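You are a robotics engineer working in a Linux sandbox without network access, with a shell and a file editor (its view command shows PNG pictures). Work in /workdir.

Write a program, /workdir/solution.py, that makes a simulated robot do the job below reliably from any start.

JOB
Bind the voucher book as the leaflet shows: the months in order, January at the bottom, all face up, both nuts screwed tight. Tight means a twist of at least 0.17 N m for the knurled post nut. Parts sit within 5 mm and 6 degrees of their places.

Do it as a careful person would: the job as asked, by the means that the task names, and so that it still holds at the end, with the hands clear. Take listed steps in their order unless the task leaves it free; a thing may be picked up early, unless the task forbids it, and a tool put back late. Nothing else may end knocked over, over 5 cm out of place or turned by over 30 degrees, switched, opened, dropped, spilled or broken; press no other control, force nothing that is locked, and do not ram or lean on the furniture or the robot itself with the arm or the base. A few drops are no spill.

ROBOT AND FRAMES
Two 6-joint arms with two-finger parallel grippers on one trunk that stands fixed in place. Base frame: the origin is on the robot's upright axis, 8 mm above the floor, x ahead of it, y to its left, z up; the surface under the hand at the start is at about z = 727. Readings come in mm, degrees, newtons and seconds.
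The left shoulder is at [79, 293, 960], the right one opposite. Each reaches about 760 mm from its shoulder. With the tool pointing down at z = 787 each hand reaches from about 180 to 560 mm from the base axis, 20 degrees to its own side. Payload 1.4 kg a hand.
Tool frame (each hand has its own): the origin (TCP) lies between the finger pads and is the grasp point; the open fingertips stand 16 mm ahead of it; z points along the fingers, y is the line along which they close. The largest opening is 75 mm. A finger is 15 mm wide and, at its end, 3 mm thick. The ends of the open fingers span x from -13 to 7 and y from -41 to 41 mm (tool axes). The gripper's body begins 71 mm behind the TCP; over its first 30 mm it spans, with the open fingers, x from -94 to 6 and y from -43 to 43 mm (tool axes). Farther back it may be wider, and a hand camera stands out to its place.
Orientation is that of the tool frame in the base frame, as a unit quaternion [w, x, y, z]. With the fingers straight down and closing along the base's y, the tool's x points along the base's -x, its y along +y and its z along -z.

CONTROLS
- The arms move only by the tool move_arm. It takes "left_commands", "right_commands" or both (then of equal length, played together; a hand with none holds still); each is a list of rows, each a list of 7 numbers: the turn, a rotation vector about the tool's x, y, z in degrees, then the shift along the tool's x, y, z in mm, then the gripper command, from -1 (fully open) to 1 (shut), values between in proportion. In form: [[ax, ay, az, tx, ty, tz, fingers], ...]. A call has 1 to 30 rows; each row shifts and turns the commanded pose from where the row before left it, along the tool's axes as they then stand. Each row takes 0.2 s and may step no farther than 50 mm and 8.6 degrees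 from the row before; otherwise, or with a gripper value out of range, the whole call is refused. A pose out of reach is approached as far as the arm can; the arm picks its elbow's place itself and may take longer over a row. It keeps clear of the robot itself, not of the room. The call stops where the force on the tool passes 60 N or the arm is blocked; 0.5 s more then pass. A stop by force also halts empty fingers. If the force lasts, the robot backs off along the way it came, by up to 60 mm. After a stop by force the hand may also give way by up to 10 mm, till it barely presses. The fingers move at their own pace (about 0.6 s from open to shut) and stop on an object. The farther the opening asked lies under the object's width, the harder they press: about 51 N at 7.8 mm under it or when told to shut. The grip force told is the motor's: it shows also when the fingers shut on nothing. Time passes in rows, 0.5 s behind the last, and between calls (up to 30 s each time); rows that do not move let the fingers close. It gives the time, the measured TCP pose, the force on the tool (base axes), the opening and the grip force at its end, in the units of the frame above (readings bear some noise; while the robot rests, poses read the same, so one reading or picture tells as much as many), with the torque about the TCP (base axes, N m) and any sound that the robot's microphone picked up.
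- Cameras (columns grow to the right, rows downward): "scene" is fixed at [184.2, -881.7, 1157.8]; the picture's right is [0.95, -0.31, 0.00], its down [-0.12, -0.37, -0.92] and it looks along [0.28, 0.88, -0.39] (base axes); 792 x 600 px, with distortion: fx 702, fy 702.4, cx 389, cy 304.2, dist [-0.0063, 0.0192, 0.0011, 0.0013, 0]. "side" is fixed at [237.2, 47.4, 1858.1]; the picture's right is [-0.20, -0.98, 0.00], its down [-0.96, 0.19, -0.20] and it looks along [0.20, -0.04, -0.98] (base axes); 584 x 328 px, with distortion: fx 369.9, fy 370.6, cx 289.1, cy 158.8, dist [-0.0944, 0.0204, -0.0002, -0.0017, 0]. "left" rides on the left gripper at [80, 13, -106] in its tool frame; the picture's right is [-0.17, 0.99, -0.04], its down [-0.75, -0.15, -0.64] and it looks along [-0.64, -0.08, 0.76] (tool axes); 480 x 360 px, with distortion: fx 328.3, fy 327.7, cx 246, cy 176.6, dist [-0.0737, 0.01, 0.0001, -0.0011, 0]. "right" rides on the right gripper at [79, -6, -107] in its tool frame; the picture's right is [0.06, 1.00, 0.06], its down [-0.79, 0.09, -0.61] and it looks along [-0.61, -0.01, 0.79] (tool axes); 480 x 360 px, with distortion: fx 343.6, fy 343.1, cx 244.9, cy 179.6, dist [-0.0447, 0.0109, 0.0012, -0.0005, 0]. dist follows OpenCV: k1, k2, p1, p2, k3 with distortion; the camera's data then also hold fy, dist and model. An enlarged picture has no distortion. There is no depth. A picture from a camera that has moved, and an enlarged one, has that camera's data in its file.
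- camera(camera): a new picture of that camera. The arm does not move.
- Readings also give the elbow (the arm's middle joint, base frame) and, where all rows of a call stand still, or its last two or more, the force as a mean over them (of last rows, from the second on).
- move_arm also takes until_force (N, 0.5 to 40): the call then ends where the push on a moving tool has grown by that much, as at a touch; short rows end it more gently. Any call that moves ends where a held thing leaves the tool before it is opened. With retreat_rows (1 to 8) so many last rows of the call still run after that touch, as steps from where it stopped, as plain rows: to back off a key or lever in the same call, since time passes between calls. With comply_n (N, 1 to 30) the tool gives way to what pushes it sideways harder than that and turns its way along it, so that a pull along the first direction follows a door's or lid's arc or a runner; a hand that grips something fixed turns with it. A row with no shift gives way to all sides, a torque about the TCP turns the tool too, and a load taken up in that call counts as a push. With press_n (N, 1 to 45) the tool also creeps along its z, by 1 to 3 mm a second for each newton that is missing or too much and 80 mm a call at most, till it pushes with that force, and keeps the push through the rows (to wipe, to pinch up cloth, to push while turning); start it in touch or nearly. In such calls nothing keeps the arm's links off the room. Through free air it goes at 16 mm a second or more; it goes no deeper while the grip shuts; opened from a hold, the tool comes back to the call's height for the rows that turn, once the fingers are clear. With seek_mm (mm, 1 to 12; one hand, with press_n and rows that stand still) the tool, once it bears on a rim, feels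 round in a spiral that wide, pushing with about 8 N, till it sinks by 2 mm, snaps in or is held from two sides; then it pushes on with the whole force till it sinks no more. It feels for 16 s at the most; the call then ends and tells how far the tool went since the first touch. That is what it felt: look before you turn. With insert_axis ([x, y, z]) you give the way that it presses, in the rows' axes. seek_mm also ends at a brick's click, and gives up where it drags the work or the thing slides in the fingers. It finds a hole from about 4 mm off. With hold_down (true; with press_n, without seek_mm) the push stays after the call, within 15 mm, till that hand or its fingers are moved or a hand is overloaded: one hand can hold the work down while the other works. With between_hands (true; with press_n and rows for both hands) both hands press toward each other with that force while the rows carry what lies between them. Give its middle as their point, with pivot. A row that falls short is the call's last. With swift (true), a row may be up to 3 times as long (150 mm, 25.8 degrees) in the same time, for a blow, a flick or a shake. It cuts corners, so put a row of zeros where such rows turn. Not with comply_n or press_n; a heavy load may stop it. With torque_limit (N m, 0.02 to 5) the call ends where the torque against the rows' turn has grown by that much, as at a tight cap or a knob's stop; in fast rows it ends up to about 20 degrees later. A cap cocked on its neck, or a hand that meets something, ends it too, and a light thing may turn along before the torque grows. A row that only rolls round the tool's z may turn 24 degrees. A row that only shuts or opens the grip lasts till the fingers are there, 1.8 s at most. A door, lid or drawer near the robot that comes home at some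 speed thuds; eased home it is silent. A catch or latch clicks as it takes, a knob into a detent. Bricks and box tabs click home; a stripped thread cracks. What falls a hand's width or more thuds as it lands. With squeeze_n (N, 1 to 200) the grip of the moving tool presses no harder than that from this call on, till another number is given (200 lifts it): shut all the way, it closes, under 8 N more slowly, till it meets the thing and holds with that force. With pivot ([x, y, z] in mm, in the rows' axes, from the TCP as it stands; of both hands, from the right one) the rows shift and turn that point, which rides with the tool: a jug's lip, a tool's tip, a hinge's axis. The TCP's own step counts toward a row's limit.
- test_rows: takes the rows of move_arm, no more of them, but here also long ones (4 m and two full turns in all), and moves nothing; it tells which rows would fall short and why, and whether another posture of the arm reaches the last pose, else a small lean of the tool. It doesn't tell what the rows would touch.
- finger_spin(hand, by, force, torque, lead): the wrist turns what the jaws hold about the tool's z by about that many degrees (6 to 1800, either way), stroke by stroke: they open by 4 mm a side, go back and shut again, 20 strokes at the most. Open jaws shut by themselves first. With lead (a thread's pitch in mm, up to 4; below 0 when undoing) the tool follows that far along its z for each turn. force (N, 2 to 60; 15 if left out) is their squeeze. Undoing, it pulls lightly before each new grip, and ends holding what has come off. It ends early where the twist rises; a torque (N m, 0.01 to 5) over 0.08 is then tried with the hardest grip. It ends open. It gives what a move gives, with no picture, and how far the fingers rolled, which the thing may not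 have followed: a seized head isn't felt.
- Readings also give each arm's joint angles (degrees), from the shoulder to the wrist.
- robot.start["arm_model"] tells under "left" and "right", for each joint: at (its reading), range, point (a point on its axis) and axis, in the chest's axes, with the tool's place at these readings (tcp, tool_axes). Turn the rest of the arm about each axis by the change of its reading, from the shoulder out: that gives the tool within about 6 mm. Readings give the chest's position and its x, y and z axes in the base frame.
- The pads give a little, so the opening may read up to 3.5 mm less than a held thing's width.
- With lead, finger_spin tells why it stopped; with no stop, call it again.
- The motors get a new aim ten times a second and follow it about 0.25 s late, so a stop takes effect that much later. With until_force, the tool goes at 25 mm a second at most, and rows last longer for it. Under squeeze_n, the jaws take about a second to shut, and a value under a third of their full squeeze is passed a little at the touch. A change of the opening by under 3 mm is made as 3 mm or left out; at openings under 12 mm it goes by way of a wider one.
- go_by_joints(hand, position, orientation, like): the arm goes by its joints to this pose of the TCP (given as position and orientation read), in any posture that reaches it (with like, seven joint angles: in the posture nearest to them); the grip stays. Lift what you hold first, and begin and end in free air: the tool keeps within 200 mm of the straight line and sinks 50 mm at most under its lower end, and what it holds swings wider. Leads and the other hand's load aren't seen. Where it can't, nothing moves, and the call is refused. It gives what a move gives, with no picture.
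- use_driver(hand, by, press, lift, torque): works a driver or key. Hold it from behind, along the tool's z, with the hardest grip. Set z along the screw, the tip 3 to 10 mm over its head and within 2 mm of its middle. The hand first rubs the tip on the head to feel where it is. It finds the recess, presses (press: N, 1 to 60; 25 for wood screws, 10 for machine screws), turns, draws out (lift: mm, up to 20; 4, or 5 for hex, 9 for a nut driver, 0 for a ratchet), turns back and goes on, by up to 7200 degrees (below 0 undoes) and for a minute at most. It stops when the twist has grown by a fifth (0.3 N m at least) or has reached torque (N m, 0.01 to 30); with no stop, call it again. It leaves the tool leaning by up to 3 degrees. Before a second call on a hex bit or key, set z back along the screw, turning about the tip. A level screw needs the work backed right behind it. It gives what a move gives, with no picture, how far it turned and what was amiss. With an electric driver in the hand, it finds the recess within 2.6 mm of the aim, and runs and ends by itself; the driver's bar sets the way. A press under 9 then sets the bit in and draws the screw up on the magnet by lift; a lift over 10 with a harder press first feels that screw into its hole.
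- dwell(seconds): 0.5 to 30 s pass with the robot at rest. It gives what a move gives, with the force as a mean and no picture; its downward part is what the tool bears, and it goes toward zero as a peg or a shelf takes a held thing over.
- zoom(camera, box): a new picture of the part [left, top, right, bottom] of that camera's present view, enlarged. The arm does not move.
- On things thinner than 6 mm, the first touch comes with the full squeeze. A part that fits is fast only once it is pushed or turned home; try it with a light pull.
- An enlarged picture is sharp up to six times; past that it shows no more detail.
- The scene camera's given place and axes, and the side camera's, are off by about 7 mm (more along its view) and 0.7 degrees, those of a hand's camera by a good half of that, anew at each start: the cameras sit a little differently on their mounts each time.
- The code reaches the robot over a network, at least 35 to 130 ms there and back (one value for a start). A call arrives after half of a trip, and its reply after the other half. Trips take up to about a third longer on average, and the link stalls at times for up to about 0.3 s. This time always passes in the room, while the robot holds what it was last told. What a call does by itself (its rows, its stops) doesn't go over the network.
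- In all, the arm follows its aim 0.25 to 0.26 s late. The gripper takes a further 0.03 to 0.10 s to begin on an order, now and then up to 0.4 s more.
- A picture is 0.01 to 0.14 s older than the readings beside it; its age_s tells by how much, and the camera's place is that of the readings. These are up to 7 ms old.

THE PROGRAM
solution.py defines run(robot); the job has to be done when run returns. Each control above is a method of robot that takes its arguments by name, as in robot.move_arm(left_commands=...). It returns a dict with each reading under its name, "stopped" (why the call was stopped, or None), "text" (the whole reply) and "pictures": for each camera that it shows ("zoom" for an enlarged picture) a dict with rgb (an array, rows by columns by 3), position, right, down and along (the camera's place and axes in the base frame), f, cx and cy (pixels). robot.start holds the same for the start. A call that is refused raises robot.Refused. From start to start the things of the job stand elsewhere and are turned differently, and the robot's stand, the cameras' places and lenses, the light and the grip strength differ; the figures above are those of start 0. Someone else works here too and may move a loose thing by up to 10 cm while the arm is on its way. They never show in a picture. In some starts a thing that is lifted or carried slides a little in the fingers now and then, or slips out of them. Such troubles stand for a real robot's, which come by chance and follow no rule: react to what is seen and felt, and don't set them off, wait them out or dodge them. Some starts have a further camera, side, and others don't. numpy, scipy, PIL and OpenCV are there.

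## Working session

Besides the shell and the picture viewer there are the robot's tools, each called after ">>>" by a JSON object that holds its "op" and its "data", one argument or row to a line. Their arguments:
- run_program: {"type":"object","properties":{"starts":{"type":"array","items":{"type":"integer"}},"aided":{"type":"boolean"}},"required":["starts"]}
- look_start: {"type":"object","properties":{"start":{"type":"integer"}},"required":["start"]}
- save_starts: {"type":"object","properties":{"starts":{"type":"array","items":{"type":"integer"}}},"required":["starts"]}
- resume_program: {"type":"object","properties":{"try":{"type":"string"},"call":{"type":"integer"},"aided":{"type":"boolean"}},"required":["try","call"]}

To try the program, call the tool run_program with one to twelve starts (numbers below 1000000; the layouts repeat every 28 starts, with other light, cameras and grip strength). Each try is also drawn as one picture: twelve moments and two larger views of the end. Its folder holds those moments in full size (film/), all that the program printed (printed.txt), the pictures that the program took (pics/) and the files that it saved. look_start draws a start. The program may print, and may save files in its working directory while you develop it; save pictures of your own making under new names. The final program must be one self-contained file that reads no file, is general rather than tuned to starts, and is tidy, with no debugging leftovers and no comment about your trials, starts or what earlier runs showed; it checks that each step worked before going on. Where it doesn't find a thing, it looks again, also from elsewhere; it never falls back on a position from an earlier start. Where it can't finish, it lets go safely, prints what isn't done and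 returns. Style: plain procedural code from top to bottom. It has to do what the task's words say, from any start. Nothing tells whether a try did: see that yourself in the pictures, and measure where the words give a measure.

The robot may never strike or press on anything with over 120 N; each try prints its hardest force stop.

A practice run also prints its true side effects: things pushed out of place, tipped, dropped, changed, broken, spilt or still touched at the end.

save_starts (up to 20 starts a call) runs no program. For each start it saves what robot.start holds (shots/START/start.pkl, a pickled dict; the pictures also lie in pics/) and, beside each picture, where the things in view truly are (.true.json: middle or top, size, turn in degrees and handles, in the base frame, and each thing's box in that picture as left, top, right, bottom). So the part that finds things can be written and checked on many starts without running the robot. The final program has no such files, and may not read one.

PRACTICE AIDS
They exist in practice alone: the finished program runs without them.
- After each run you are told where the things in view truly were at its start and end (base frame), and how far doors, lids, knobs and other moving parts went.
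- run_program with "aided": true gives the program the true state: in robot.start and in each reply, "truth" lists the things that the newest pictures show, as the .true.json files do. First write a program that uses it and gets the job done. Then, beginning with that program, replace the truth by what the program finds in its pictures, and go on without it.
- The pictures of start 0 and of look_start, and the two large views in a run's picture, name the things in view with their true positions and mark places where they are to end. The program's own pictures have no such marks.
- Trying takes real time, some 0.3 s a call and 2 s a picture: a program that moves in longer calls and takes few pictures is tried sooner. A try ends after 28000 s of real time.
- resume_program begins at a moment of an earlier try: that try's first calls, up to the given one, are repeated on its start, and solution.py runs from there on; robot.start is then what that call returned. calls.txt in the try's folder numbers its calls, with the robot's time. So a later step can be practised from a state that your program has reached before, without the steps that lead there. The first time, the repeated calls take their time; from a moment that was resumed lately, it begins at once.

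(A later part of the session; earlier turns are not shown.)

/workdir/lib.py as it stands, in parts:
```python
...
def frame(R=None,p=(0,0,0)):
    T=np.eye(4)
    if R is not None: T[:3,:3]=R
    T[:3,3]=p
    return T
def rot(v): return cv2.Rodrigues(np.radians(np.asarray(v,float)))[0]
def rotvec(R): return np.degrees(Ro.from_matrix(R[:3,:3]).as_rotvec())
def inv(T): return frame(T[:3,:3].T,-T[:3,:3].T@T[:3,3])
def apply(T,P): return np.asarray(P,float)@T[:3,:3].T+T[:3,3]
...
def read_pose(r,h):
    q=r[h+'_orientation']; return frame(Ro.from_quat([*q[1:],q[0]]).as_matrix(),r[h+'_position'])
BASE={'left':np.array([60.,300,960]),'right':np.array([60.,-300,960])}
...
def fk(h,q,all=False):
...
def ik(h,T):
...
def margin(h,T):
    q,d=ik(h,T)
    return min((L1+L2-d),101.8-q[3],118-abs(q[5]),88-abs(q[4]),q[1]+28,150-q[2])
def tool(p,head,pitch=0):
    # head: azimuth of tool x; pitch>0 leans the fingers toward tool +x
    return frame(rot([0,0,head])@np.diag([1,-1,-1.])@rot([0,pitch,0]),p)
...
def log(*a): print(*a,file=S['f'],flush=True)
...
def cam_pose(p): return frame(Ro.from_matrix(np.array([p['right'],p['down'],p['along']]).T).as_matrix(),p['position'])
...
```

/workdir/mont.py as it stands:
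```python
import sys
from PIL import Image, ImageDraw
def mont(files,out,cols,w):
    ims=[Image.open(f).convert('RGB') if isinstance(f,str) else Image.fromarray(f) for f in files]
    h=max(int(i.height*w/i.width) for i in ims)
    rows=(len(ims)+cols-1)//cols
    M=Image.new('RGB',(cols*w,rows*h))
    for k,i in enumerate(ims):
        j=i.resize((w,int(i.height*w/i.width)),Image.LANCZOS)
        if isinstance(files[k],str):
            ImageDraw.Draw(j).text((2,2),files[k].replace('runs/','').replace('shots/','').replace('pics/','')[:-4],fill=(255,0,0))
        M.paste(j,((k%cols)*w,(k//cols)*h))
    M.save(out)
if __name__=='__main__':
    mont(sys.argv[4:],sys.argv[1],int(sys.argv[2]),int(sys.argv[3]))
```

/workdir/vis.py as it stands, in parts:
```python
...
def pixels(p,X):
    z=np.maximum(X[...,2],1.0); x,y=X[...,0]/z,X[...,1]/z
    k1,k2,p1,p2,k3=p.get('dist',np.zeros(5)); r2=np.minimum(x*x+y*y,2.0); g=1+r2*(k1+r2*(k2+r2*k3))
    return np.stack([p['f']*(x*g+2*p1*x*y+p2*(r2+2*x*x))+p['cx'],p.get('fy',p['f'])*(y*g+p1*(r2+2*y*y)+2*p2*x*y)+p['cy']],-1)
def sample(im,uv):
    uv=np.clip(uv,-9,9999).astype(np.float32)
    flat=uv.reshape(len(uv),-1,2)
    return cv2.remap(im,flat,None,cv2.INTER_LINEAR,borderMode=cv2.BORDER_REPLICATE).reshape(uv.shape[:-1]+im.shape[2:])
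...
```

View /workdir/v/a.jpg

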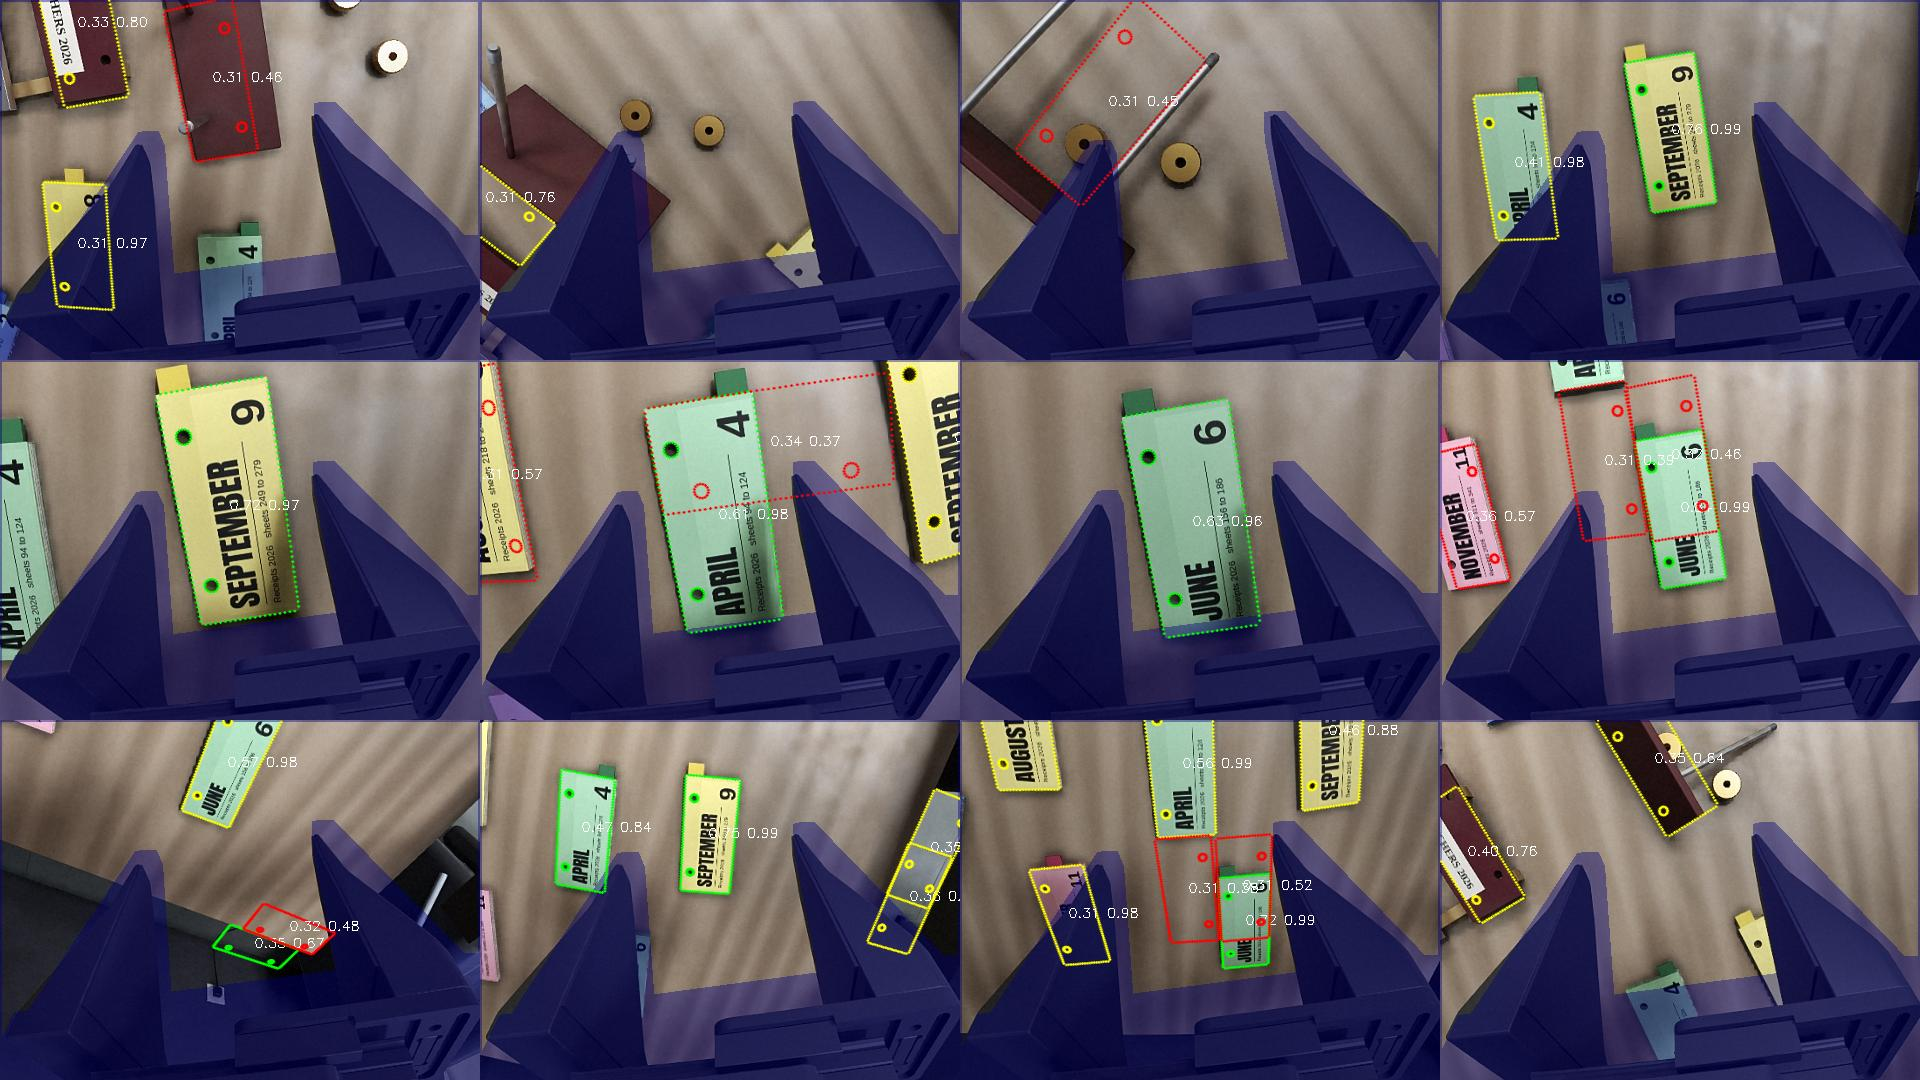

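```bash
cd /workdir; cat > t6.py <<'E'
from vis import *
from scipy.optimize import least_squares
import json,glob
obs=[o for o in pickle.load(open('obs5.pkl','rb')) if o[3]['score']>.88]
tr=[t for t in json.load(open('shots/0/pics/000_scene.true.json'))['things'] if 'bundle' in t['name']]
O=np.array([[*(np.array(t['centre'])-rot([0,0,t['yaw']])@[6,0,0])[:2],t['yaw']] for t in tr])
LL=pickle.load(open(glob.glob('runs/005*/log.pkl')[0],'rb'))
prev=None;cur=None;dirs=[]
for e in LL:
    if e['kind']=='move' and e['h']=='left': prev,cur=cur,ik('left',e['cmd'])[0]
    if e['kind']=='pic': dirs.append(np.sign(cur-prev))
K=np.array([[62.5,28,0],[62.5,-28,0],[-62.5,28,0],[-62.5,-28,0]])
def torque(h,q):
    F=fk(h,q,True)
    cm=[(1.47,apply(F[1],[132,0,0])),(.98,apply(F[2],[125,0,25])),(.47,apply(F[3],[55,0,50])),(.40,apply(F[4],[0,0,0])),(.7,apply(F[6],[-38,0,-90]))]
    ax=[F[0][:3,2],-F[1][:3,1],F[2][:3,1],F[3][:3,1],F[4][:3,2],F[5][:3,2]]
    return np.array([sum(ax[j]@np.cross(c-F[j][:3,3],[0,0,-9.81e-3*m]) for m,c in cm[max(j-1,0):]) for j in range(6)])
D=[]
for i,C,M,f,cmd,r in obs:
    k=np.linalg.norm(O[:,:2]-f['T'][:2,3],axis=1).argmin()
    D.append([i,C,k,inv(C)@f['T']])
Ms=[o[2] for o in obs];M=frame(Ro.from_matrix([m[:3,:3] for m in Ms]).mean().as_matrix(),np.mean([m[:3,3] for m in Ms],0))
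for d in D:
    q=ik('left',d[1]@inv(M))[0]; d+=[q,torque('left',q)]
def res(x,w,pr=False):
    out=[]
    Mm=M@frame(rot(x[6:9]),x[9:12]);o=O+x[32:].reshape(-1,3)
    for i,C,k,A,q,tq in D:
        Ct=fk('left',q+x[:6]+x[12:18]*tq+x[18:24]*dirs[i]+x[24:30]*np.tanh(tq/.05))@Mm
        T=frame(rot([0,0,o[k,2]]),[*o[k,:2],735+x[30]])
        a=apply(inv(Ct)@T,K*(1+x[31]/100));b=apply(A,K)
        out.append(((a[:,:2]/a[:,2:]-b[:,:2]/b[:,2:])*330).ravel())
        if pr:
            E=Ct@frame(A[:3,:3],A[:3,3]*(1+x[31]/100));pr.append(np.r_[E[:3,3]-T[:3,3],rotvec(inv(T)@E)])
    return np.r_[np.concatenate(out)/.4,x/w]
for name,c,b,g in(('off',1e-4,1e-4,1e-4),('comp',1,1e-4,1e-4),('comp+dir',1,1,1e-4),('comp+sgn',1,1e-4,1),('all',1,1,1)):
    w=np.r_[[3]*6,[.4]*3,[4]*3,[c]*6,[b]*6,[g]*6,.5,.5,[.5]*36]
    s=least_squares(res,np.zeros(68),args=(w,));x=s.x;pr=[0];res(x,w,pr);pr=np.array(pr[1:])
    print(name,len(D),'rms px',np.sqrt(np.mean(s.fun[:-68]**2))*.4,'\n off',x[:6],'cam',x[6:12],'\n comp',x[12:18],'dir',x[18:24],'sgn',x[24:30],x[30:32],'\n sd',pr.std(0),pr.mean(0))
for g in range(6): print(g,np.mean([np.median(o[3]['res'][o[3]['g']==g]) for o in obs]))
E
python3 t6.py
```

```text
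off 52 rms px 1.007457303793205 
 off [ 0.25  1.24  1.34  2.32  0.62 -1.06] cam [-0.88  0.47  0.25  2.08 -3.4  -1.75] 
 comp [-0. -0.  0.  0. -0.  0.] dir [-0. -0.  0. -0.  0.  0.] sgn [ 0. -0.  0.  0. -0.  0.] [1.61 1.7 ] 
 sd [0.9  0.95 1.45 0.79 0.49 0.16] [-0.12 -0.1  -0.23  0.41 -0.03  0.02]
comp 52 rms px 0.8518028658085101 
 off [ 0.18 -3.1  -0.61  2.92  0.74 -1.1 ] cam [-1.42  0.42  0.18  2.35 -3.6  -5.66] 
 comp [ 0.   -0.19 -0.07  0.12 -2.52  0.04] dir [-0. -0.  0. -0.  0. -0.] sgn [-0.  0. -0. -0.  0.  0.] [-1.36  2.14] 
 sd [0.69 1.   1.42 0.81 0.48 0.17] [-0.02 -0.14 -0.34 -0.2   0.04  0.02]
comp+dir 52 rms px 0.7538571268610408 
 off [ 0.14 -3.2  -0.95  3.31  0.74 -1.06] cam [-1.46  0.38  0.13  2.77 -3.91 -6.23] 
 comp [-0.   -0.16 -0.13  0.17 -2.35  0.03] dir [-0.07 -0.05  0.02 -0.05  0.02 -0.04] sgn [-0.  0. -0. -0.  0.  0.] [-0.64  2.14] 
 sd [0.69 0.84 1.28 0.81 0.47 0.15] [-0.02 -0.17 -0.21 -0.24  0.06  0.02]
comp+sgn 52 rms px 0.8440946934612212 
 off [ 0.18 -2.65 -0.46  2.91  0.74 -1.11] cam [-1.31  0.42  0.18  2.36 -3.56 -5.74] 
 comp [ 0.   -0.18 -0.09  0.47 -2.46  0.03] dir [-0. -0.  0. -0.  0. -0.] sgn [ 0.    0.29 -0.05 -0.07  0.09  0.56] [-1.18  2.14] 
 sd [0.68 0.99 1.4  0.81 0.48 0.16] [-0.03 -0.13 -0.32 -0.18  0.03  0.02]
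all 52 rms px 0.7535912862582882 
 off [ 0.13 -2.85 -0.82  3.28  0.74 -1.08] cam [-1.4   0.38  0.13  2.72 -3.78 -6.49] 
 comp [-0.   -0.16 -0.14  0.29 -2.46  0.02] dir [-0.07 -0.05  0.02 -0.05  0.02 -0.04] sgn [ 0.    0.32 -0.09 -0.02  0.07  0.41] [-0.49  2.14] 
 sd [0.69 0.83 1.28 0.81 0.48 0.15] [-0.02 -0.17 -0.2  -0.24  0.06  0.02]
0 -0.08213791778629825
1 -0.04789079871165315
2 0.02036046280340994
3 0.04809065895784382
4 0.07794912777065087
5 0.06364573503615215
```

```bash
cd /workdir; python3 - <<'E'
import re
s=open('t6.py').read()
s=s[:s.index('def res(')]+'''
def res(x,w,pr=False):
    out=[]
    Mm=M@frame(rot(x[6:9]),x[9:12]);o=O+x[32:68].reshape(-1,3)
    for i,C,k,A,q,tq in D:
        Ct=frame(None,BASE['left'])@frame(rot([*x[72:74],0]),[*x[74:76],0])@frame(None,-BASE['left'])@fk('left',q+x[:6]+x[12:18]*tq+x[18:24]*dirs[i]+x[24:30]*np.tanh(tq/.05))@Mm
        T=frame(rot([0,0,o[k,2]]),[*o[k,:2],735+x[30]])
        a=apply(inv(Ct)@T,K*(1+x[31]/100));b=apply(A,K)
        out.append(((a[:,:2]/a[:,2:]*(1+x[68:70]/100)-b[:,:2]/b[:,2:])*330+x[70:72]).ravel())
    return np.r_[np.concatenate(out)/.4,x/w]
e=1e-4
for name,c,b,g,f,bs in(('off',e,e,e,e,e),('comp',1,e,e,e,e),('comp+intr',1,e,e,1,e),('comp+dir+intr',1,1,e,1,e),('all',1,1,1,1,1)):
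    w=np.r_[[3]*6,[.4]*3,[4]*3,[c]*6,[b]*6,[g]*6,.5,.5,[.5]*36,[f]*2,[5*f]*2,[bs]*4]
    s=least_squares(res,np.zeros(76),args=(w,),loss='soft_l1',f_scale=2,x_scale=w);x=s.x
    r=s.fun[:-76].reshape(-1,4,2)*.4
    print(name,len(D),'rms px',np.sqrt(np.mean(r**2)),r.std(1).mean(),'\\n off',x[:6],'cam',x[6:12],'\\n comp',x[12:18],'dir',x[18:24],'sgn',x[24:30],x[30:32],x[68:])
print(np.sqrt((r**2).mean((1,2))));print([d[2].item() for d in D]);print(x[32:68])
'''
open('t7.py','w').write(s)
E
python3 t7.py
```

```text
off 52 rms px 0.8184338013592566 0.2184382341221688 
 off [ 0.08  0.55  1.22  2.74  0.65 -0.87] cam [-0.97  0.2   0.    4.07 -2.33 -1.68] 
 comp [-0. -0.  0.  0. -0. -0.] dir [-0. -0.  0. -0.  0.  0.] sgn [-0. -0.  0.  0. -0. -0.] [1.6  0.52] [-0.  0. -0. -0. -0. -0.  0.  0.]
comp 52 rms px 0.7242358192336293 0.21315352947037067 
 off [ 0.09 -0.69  0.42  2.73  0.69 -1.  ] cam [-1.15  0.23  0.03  3.63 -3.27 -2.66] 
 comp [-0.   -0.05 -0.01  0.35 -0.98  0.01] dir [-0. -0.  0. -0.  0.  0.] sgn [ 0.  0.  0. -0. -0.  0.] [-0.04  1.04] [-0.  0. -0. -0. -0. -0.  0.  0.]
comp+intr 52 rms px 0.7308850259726911 0.20860185474567572 
 off [ 0.14 -1.07  0.36  2.56  0.67 -0.92] cam [-0.89  0.21  0.04  2.55 -3.56 -1.08] 
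 comp [-0.   -0.08 -0.    0.19 -1.45  0.02] dir [-0. -0.  0. -0.  0.  0.] sgn [-0.  0.  0. -0. -0.  0.] [-0.21  1.4 ] [-0.85 -0.71 -1.42 -2.46 -0.   -0.    0.    0.  ]
comp+dir+intr 52 rms px 0.6587698274589975 0.19917094524338766 
 off [ 0.12 -1.67 -0.08  2.94  0.66 -0.92] cam [-0.99  0.19  0.02  2.78 -3.84 -2.92] 
 comp [ 0.   -0.09 -0.07  0.19 -1.63  0.01] dir [-0.07 -0.04  0.02 -0.03  0.01 -0.01] sgn [ 0.  0. -0. -0. -0.  0.] [0.21 1.56] [-0.53 -0.39 -1.37 -2.33 -0.   -0.    0.    0.  ]
all 52 rms px 0.6112072679444959 0.17848267358246778 
 off [-0.2  -0.29  0.56  2.94  0.59 -0.81] cam [-1.14  0.13 -0.05  3.65 -3.58 -2.07] 
 comp [ 0.   -0.   -0.07  0.64 -0.12 -0.  ] dir [-0.06 -0.05  0.01 -0.01  0.    0.01] sgn [ 0.    0.03  0.06 -0.05 -0.07 -0.07] [1.21 0.66] [ 0.09  0.11 -1.04  0.02 -0.1  -0.26 11.52  3.36]
[0.96 0.78 0.8  0.52 0.28 0.17 0.46 0.17 1.88 0.61 0.34 0.47 0.3  0.41 0.75 0.4  0.24 0.49 0.53 0.4  0.88 0.81 0.39 1.07 0.46 0.34 0.56 0.48 0.45 0.51 0.72 0.74 0.52 0.45 0.46 0.3  0.4  0.33 0.43
 1.08 0.67 0.53 0.49 0.41 0.46 0.37 0.74 0.27 0.25 0.65 0.25 0.7 ]
[8, 8, 3, 5, 5, 8, 5, 5, 3, 8, 5, 8, 5, 8, 5, 5, 8, 5, 3, 8, 3, 5, 8, 5, 8, 8, 3, 5, 8, 5, 3, 7, 5, 8, 5, 8, 8, 5, 8, 3, 3, 5, 5, 3, 5, 8, 5, 3, 8, 5, 8, 7]
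[ 0.    0.   -0.    0.   -0.    0.    0.   -0.    0.   -0.88  0.46  0.59 -0.   -0.    0.    0.28 -0.44  0.48 -0.    0.    0.   -0.87  0.57 -0.03  0.67 -2.84  0.23 -0.    0.    0.   -0.    0.    0.
 -0.   -0.   -0.  ]
```

```bash
cd /workdir; sed -i 's/\[.5\]\*36/[5]*36/' t7.py; python3 t7.py | cut -c1-220
```

```text
off 52 rms px 0.8119529033624835 0.22788042539233277 
 off [ 0.18  0.39  1.2   2.81  0.64 -0.86] cam [-1.    0.16 -0.04  4.41 -2.23 -1.7 ] 
 comp [ 0.  0.  0.  0. -0. -0.] dir [-0. -0.  0. -0.  0.  0.] sgn [-0. -0.  0.  0. -0. -0.] [1.48 0.27] [-0.  0. -0. -0. -0. -0.  0.  0.]
comp 52 rms px 0.7098881964671719 0.19746059039934993 
 off [ 0.21  0.49  0.94  2.65  0.63 -0.93] cam [-1.02  0.15 -0.04  4.24 -3.27 -1.05] 
 comp [-0.    0.01  0.01  0.49 -0.17 -0.  ] dir [-0. -0.  0. -0. -0.  0.] sgn [ 0. -0.  0. -0. -0. -0.] [0.46 0.5 ] [-0.  0. -0. -0. -0. -0.  0.  0.]
comp+intr 52 rms px 0.7075395414989019 0.19522391366375594 
 off [ 0.23  0.35  0.93  2.6   0.63 -0.88] cam [-0.91  0.12 -0.06  3.74 -3.34 -0.96] 
 comp [ 0.    0.    0.01  0.43 -0.35  0.  ] dir [-0. -0.  0. -0. -0.  0.] sgn [ 0. -0.  0. -0. -0.  0.] [0.4  0.62] [-0.14 -0.09 -0.8  -1.01 -0.   -0.    0.    0.  ]
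comp+dir+intr 52 rms px 0.6236122781622314 0.18254747195910712 
 off [ 0.22 -0.1   0.64  2.92  0.6  -0.89] cam [-1.05  0.14 -0.05  3.87 -3.55 -2.93] 
 comp [ 0.    0.   -0.06  0.42 -0.63  0.  ] dir [-0.06 -0.05  0.01 -0.02  0.01  0.01] sgn [ 0.  0.  0. -0. -0.  0.] [1.28 0.71] [ 0.14  0.21 -0.65 -0.93 -0.   -0.    0.    0.  ]
all 52 rms px 0.6073850948305284 0.17868188372520077 
 off [ 0.27 -0.06  0.64  2.95  0.58 -0.81] cam [-1.19  0.12 -0.07  3.94 -3.47 -2.17] 
 comp [ 0.    0.02 -0.07  0.69  0.14 -0.01] dir [-0.06 -0.05  0.01 -0.01  0.    0.01] sgn [ 0.    0.01  0.07 -0.05 -0.09 -0.14] [1.59 0.41] [ 0.32  0.29 -0.82  0.53 -0.09 -0.33  1.45  0.04]
[0.96 0.7  0.81 0.5  0.26 0.19 0.43 0.15 1.86 0.64 0.31 0.48 0.3  0.42 0.74 0.38 0.26 0.48 0.54 0.38 0.9  0.8  0.41 1.1  0.45 0.35 0.56 0.48 0.43 0.53 0.71 0.64 0.52 0.44 0.48 0.29 0.42 0.32 0.42
 1.1  0.64 0.55 0.48 0.43 0.48 0.39 0.71 0.26 0.26 0.64 0.23 0.76]
[8, 8, 3, 5, 5, 8, 5, 5, 3, 8, 5, 8, 5, 8, 5, 5, 8, 5, 3, 8, 3, 5, 8, 5, 8, 8, 3, 5, 8, 5, 3, 7, 5, 8, 5, 8, 8, 5, 8, 3, 3, 5, 5, 3, 5, 8, 5, 3, 8, 5, 8, 7]
[  0.     0.    -0.    -0.     0.     0.    -0.    -0.     0.   -11.35   0.9    1.06  -0.     0.    -0.   -11.4   -0.94   0.95   0.     0.    -0.   -11.49   2.42   0.41  -9.31  -3.42   0.7    0.
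   0.    -0.     0.     0.     0.     0.     0.     0.  ]
```

```bash
cd /workdir; cat > t3.py <<'E'
from vis import *
from mont import mont
import glob
L=[e for e in pickle.load(open(glob.glob('runs/004*/log.pkl')[0],'rb')) if e['kind']=='pic']
ims=[]
def ortho(p,T,fn,ur,vr,k):
    U,V=np.meshgrid(np.arange(ur[0],ur[1],1/k),np.arange(vr[0],vr[1],1/k))
    im=sample((255*(p['rgb']/255.)**.6).astype(np.uint8),pixels(p,apply(inv(cam_pose(p))@T,fn(U,V)))).copy()
    for u in range(ur[0],ur[1],10):
        for v in range(vr[0],vr[1],10): cv2.circle(im,((u-ur[0])*k,(v-vr[0])*k),1+2*(u==0 and v==0),(255,0,0),-1)
    return im
e=L[0];ims.append(ortho(e['pic'],read_pose(e['r'],'right')@frame(rot([0,0,0])),lambda U,V:np.stack([U,0*U-40,V],-1),(-100,30),(-90,30),5))
for s,h in((12,'right'),(0,'right')):
    st=pickle.load(open(f'shots/{s}/start.pkl','rb'))
    ims.append(ortho(st['pictures'][h],read_pose(st,h),lambda U,V:np.stack([0*U+7,U,V],-1),(-70,70),(-90,30),5))
mont(ims,'v/a.jpg',3,650)
E
python3 t3.py
```

```text
(no output)
```

View /workdir/v/a.jpg

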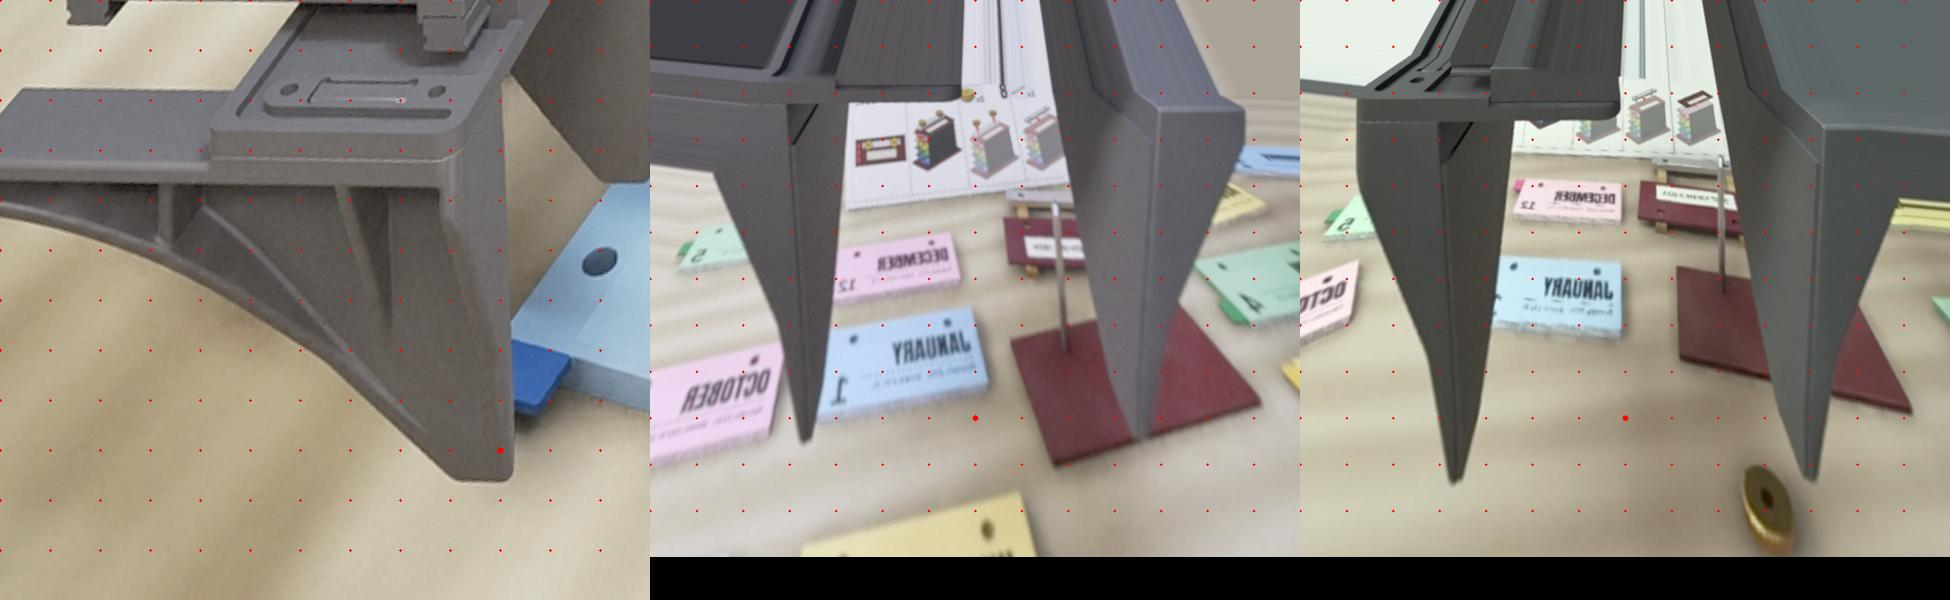

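```bash
cd /workdir; cat > t8.py <<'E'
from vis import *
import json,glob
def truth(s):
    T={}
    for f in glob.glob(f'shots/{s}/pics/*.true.json'):
        for t in json.load(open(f))['things']:
            n=t['name'][:3] if 'bundle' in t['name'] else t['name'].split()[-1]
            c=np.array([*t['centre'][:2],t['foot_top_z'][0]])-('bundle' in t['name'])*rot([0,0,t['yaw']])@[6,0,0]
            T[n]=frame(rot([0,0,t['yaw']]),c)
    return T
def G(flip,pitch,off,mis=0,roll=0,up=0):
    return frame(rot([0,0,180*flip]))@frame(rot([roll,0,0]),[0,0,up])@tool([off,0,14],mis,pitch)
if __name__=='__main__':
  for s in range(20):
    T=truth(s);o=[]
    o.append('back L%d R%d |'%tuple(min(margin(h,T['back']@G(f,25,-25,0,0,u)) for u in (0,135)) for h,f in(('left',0),('right',1))))
    for n in 'jan feb mar apr may jun jul aug sep oct nov dec'.split():
        c=''.join(h[0].upper() for h,f in(('left',0),('right',1)) if margin(h,T[n]@G(f,25,-25))>4)
        if not c: c=''.join(h[0] for h in BASE if any(margin(h,T[n]@G(f,p,off))>4 for f in(0,1) for p in(25,0,-25,-42) for off in(-40,40)))
        if not c: c=''.join('m' for h in BASE if any(margin(h,T[n]@G(f,p,off,m))>4 for f in(0,1) for p in(25,0,-25,-42) for off in(-45,45) for m in(-15,15)))
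        o.append('%-2s'%(c or '.'))
    for n in('cover','bar'):
        for roll in (0,8):
            c=[(abs(m),h[0],p) for h in BASE for f in(0,1) for p in(25,32,-25,-45) for off in(-45,45) for m in range(-70,71,5) for rr in {-roll,roll} if margin(h,T[n]@G(f,p,off,m,rr))>3]
            o.append(f'{n}{roll}:{min(c) if c else None}')
        o.append('D%d'%min(np.linalg.norm(T[n][:2,3]-BASE[h][:2]) for h in BASE))
    print('%2d'%s,*o)
E
python3 t8.py | tr -d "'"
```

```text
 0 back L0 R-4 | R  .  R  L  .  L  R  .  L  R  .  .  cover0:(15, l, -45) cover8:(0, l, -45) D655 bar0:None bar8:(45, l, -45) D709
 1 back L14 R-3 | R  .  R  L  .  L  L  .  lr R  l  .  cover0:(5, r, -45) cover8:(0, l, -45) D598 bar0:(40, r, -45) bar8:(15, r, -45) D657
 2 back L14 R-2 | R  .  R  L  R  L  lr .  L  R  L  R  cover0:(0, r, -45) cover8:(0, r, -45) D625 bar0:(45, r, -45) bar8:(20, r, -45) D691
 3 back L23 R-9 | l  l  R  L  .  L  R  L  lr R  L  .  cover0:(0, l, -45) cover8:(0, l, -45) D516 bar0:(20, l, -45) bar8:(10, l, -45) D577
 4 back L16 R-4 | R  .  R  L  .  L  R  m  L  R  l  .  cover0:(5, l, -45) cover8:(0, l, -45) D573 bar0:(10, l, -45) bar8:(0, l, -45) D601
 5 back L27 R-15 | l  l  R  L  .  L  R  l  l  R  l  m  cover0:(0, l, -45) cover8:(0, l, -45) D555 bar0:(0, l, -45) bar8:(0, l, -45) D605
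 6 back L1 R9 | R  .  R  L  R  L  R  .  L  R  .  m  cover0:(0, r, -45) cover8:(0, r, -45) D644 bar0:(35, r, -45) bar8:(15, r, -45) D695
 7 back L4 R-10 | R  .  R  L  m  L  R  m  L  r  l  .  cover0:(15, l, -45) cover8:(5, l, -45) D604 bar0:(50, l, -45) bar8:(25, l, -45) D685
 8 back L3 R5 | R  .  R  L  r  L  R  .  L  R  L  m  cover0:(0, r, -45) cover8:(0, l, -45) D597 bar0:(30, r, -45) bar8:(15, r, -45) D656
 9 back L-2 R-55 | mm .  R  L  .  L  L  .  L  r  L  .  cover0:(0, l, -45) cover8:(0, l, -45) D592 bar0:(5, l, -45) bar8:(0, l, -45) D632
10 back L16 R-2 | R  m  R  L  .  L  R  .  l  R  l  .  cover0:(5, l, -45) cover8:(0, l, -45) D588 bar0:(55, l, -45) bar8:(35, l, -45) D652
11 back L10 R-9 | R  .  R  L  .  L  R  .  L  R  l  .  cover0:(25, l, -45) cover8:(15, l, -45) D613 bar0:(65, l, -45) bar8:(40, l, -45) D670
12 back L14 R-2 | R  .  R  L  .  L  R  .  L  R  l  m  cover0:(0, l, -45) cover8:(0, l, -45) D625 bar0:(30, l, -45) bar8:(10, l, -45) D677
13 back L20 R-9 | R  .  R  L  m  L  R  .  L  R  l  m  cover0:(0, r, -45) cover8:(0, r, -45) D629 bar0:None bar8:(45, r, -45) D695
14 back L13 R0 | mm .  R  L  .  L  L  .  L  m  l  .  cover0:(0, l, -45) cover8:(0, l, -45) D567 bar0:(25, l, -45) bar8:(10, l, -45) D633
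15 back L27 R-38 | l  m  R  L  .  L  L  l  L  m  L  m  cover0:(0, l, -45) cover8:(0, l, -45) D538 bar0:(20, l, -45) bar8:(5, l, -45) D600
16 back L0 R13 | R  .  R  r  r  L  R  .  L  R  l  R  cover0:(0, r, -45) cover8:(0, r, -45) D601 bar0:(35, r, -45) bar8:(20, r, -45) D662
17 back L-44 R-10 | R  .  lr lr m  L  R  m  lr R  l  R  cover0:(0, r, -45) cover8:(0, r, -45) D581 bar0:(0, r, -45) bar8:(0, r, -45) D633
18 back L8 R4 | R  .  R  L  r  L  R  .  L  R  l  .  cover0:(10, l, -45) cover8:(0, l, -45) D621 bar0:(30, l, -45) bar8:(15, l, -45) D678
19 back L-21 R2 | R  .  R  L  R  L  R  .  L  R  l  R  cover0:(0, r, -45) cover8:(0, r, -45) D585 bar0:(5, r, -45) bar8:(0, r, -45) D639
```

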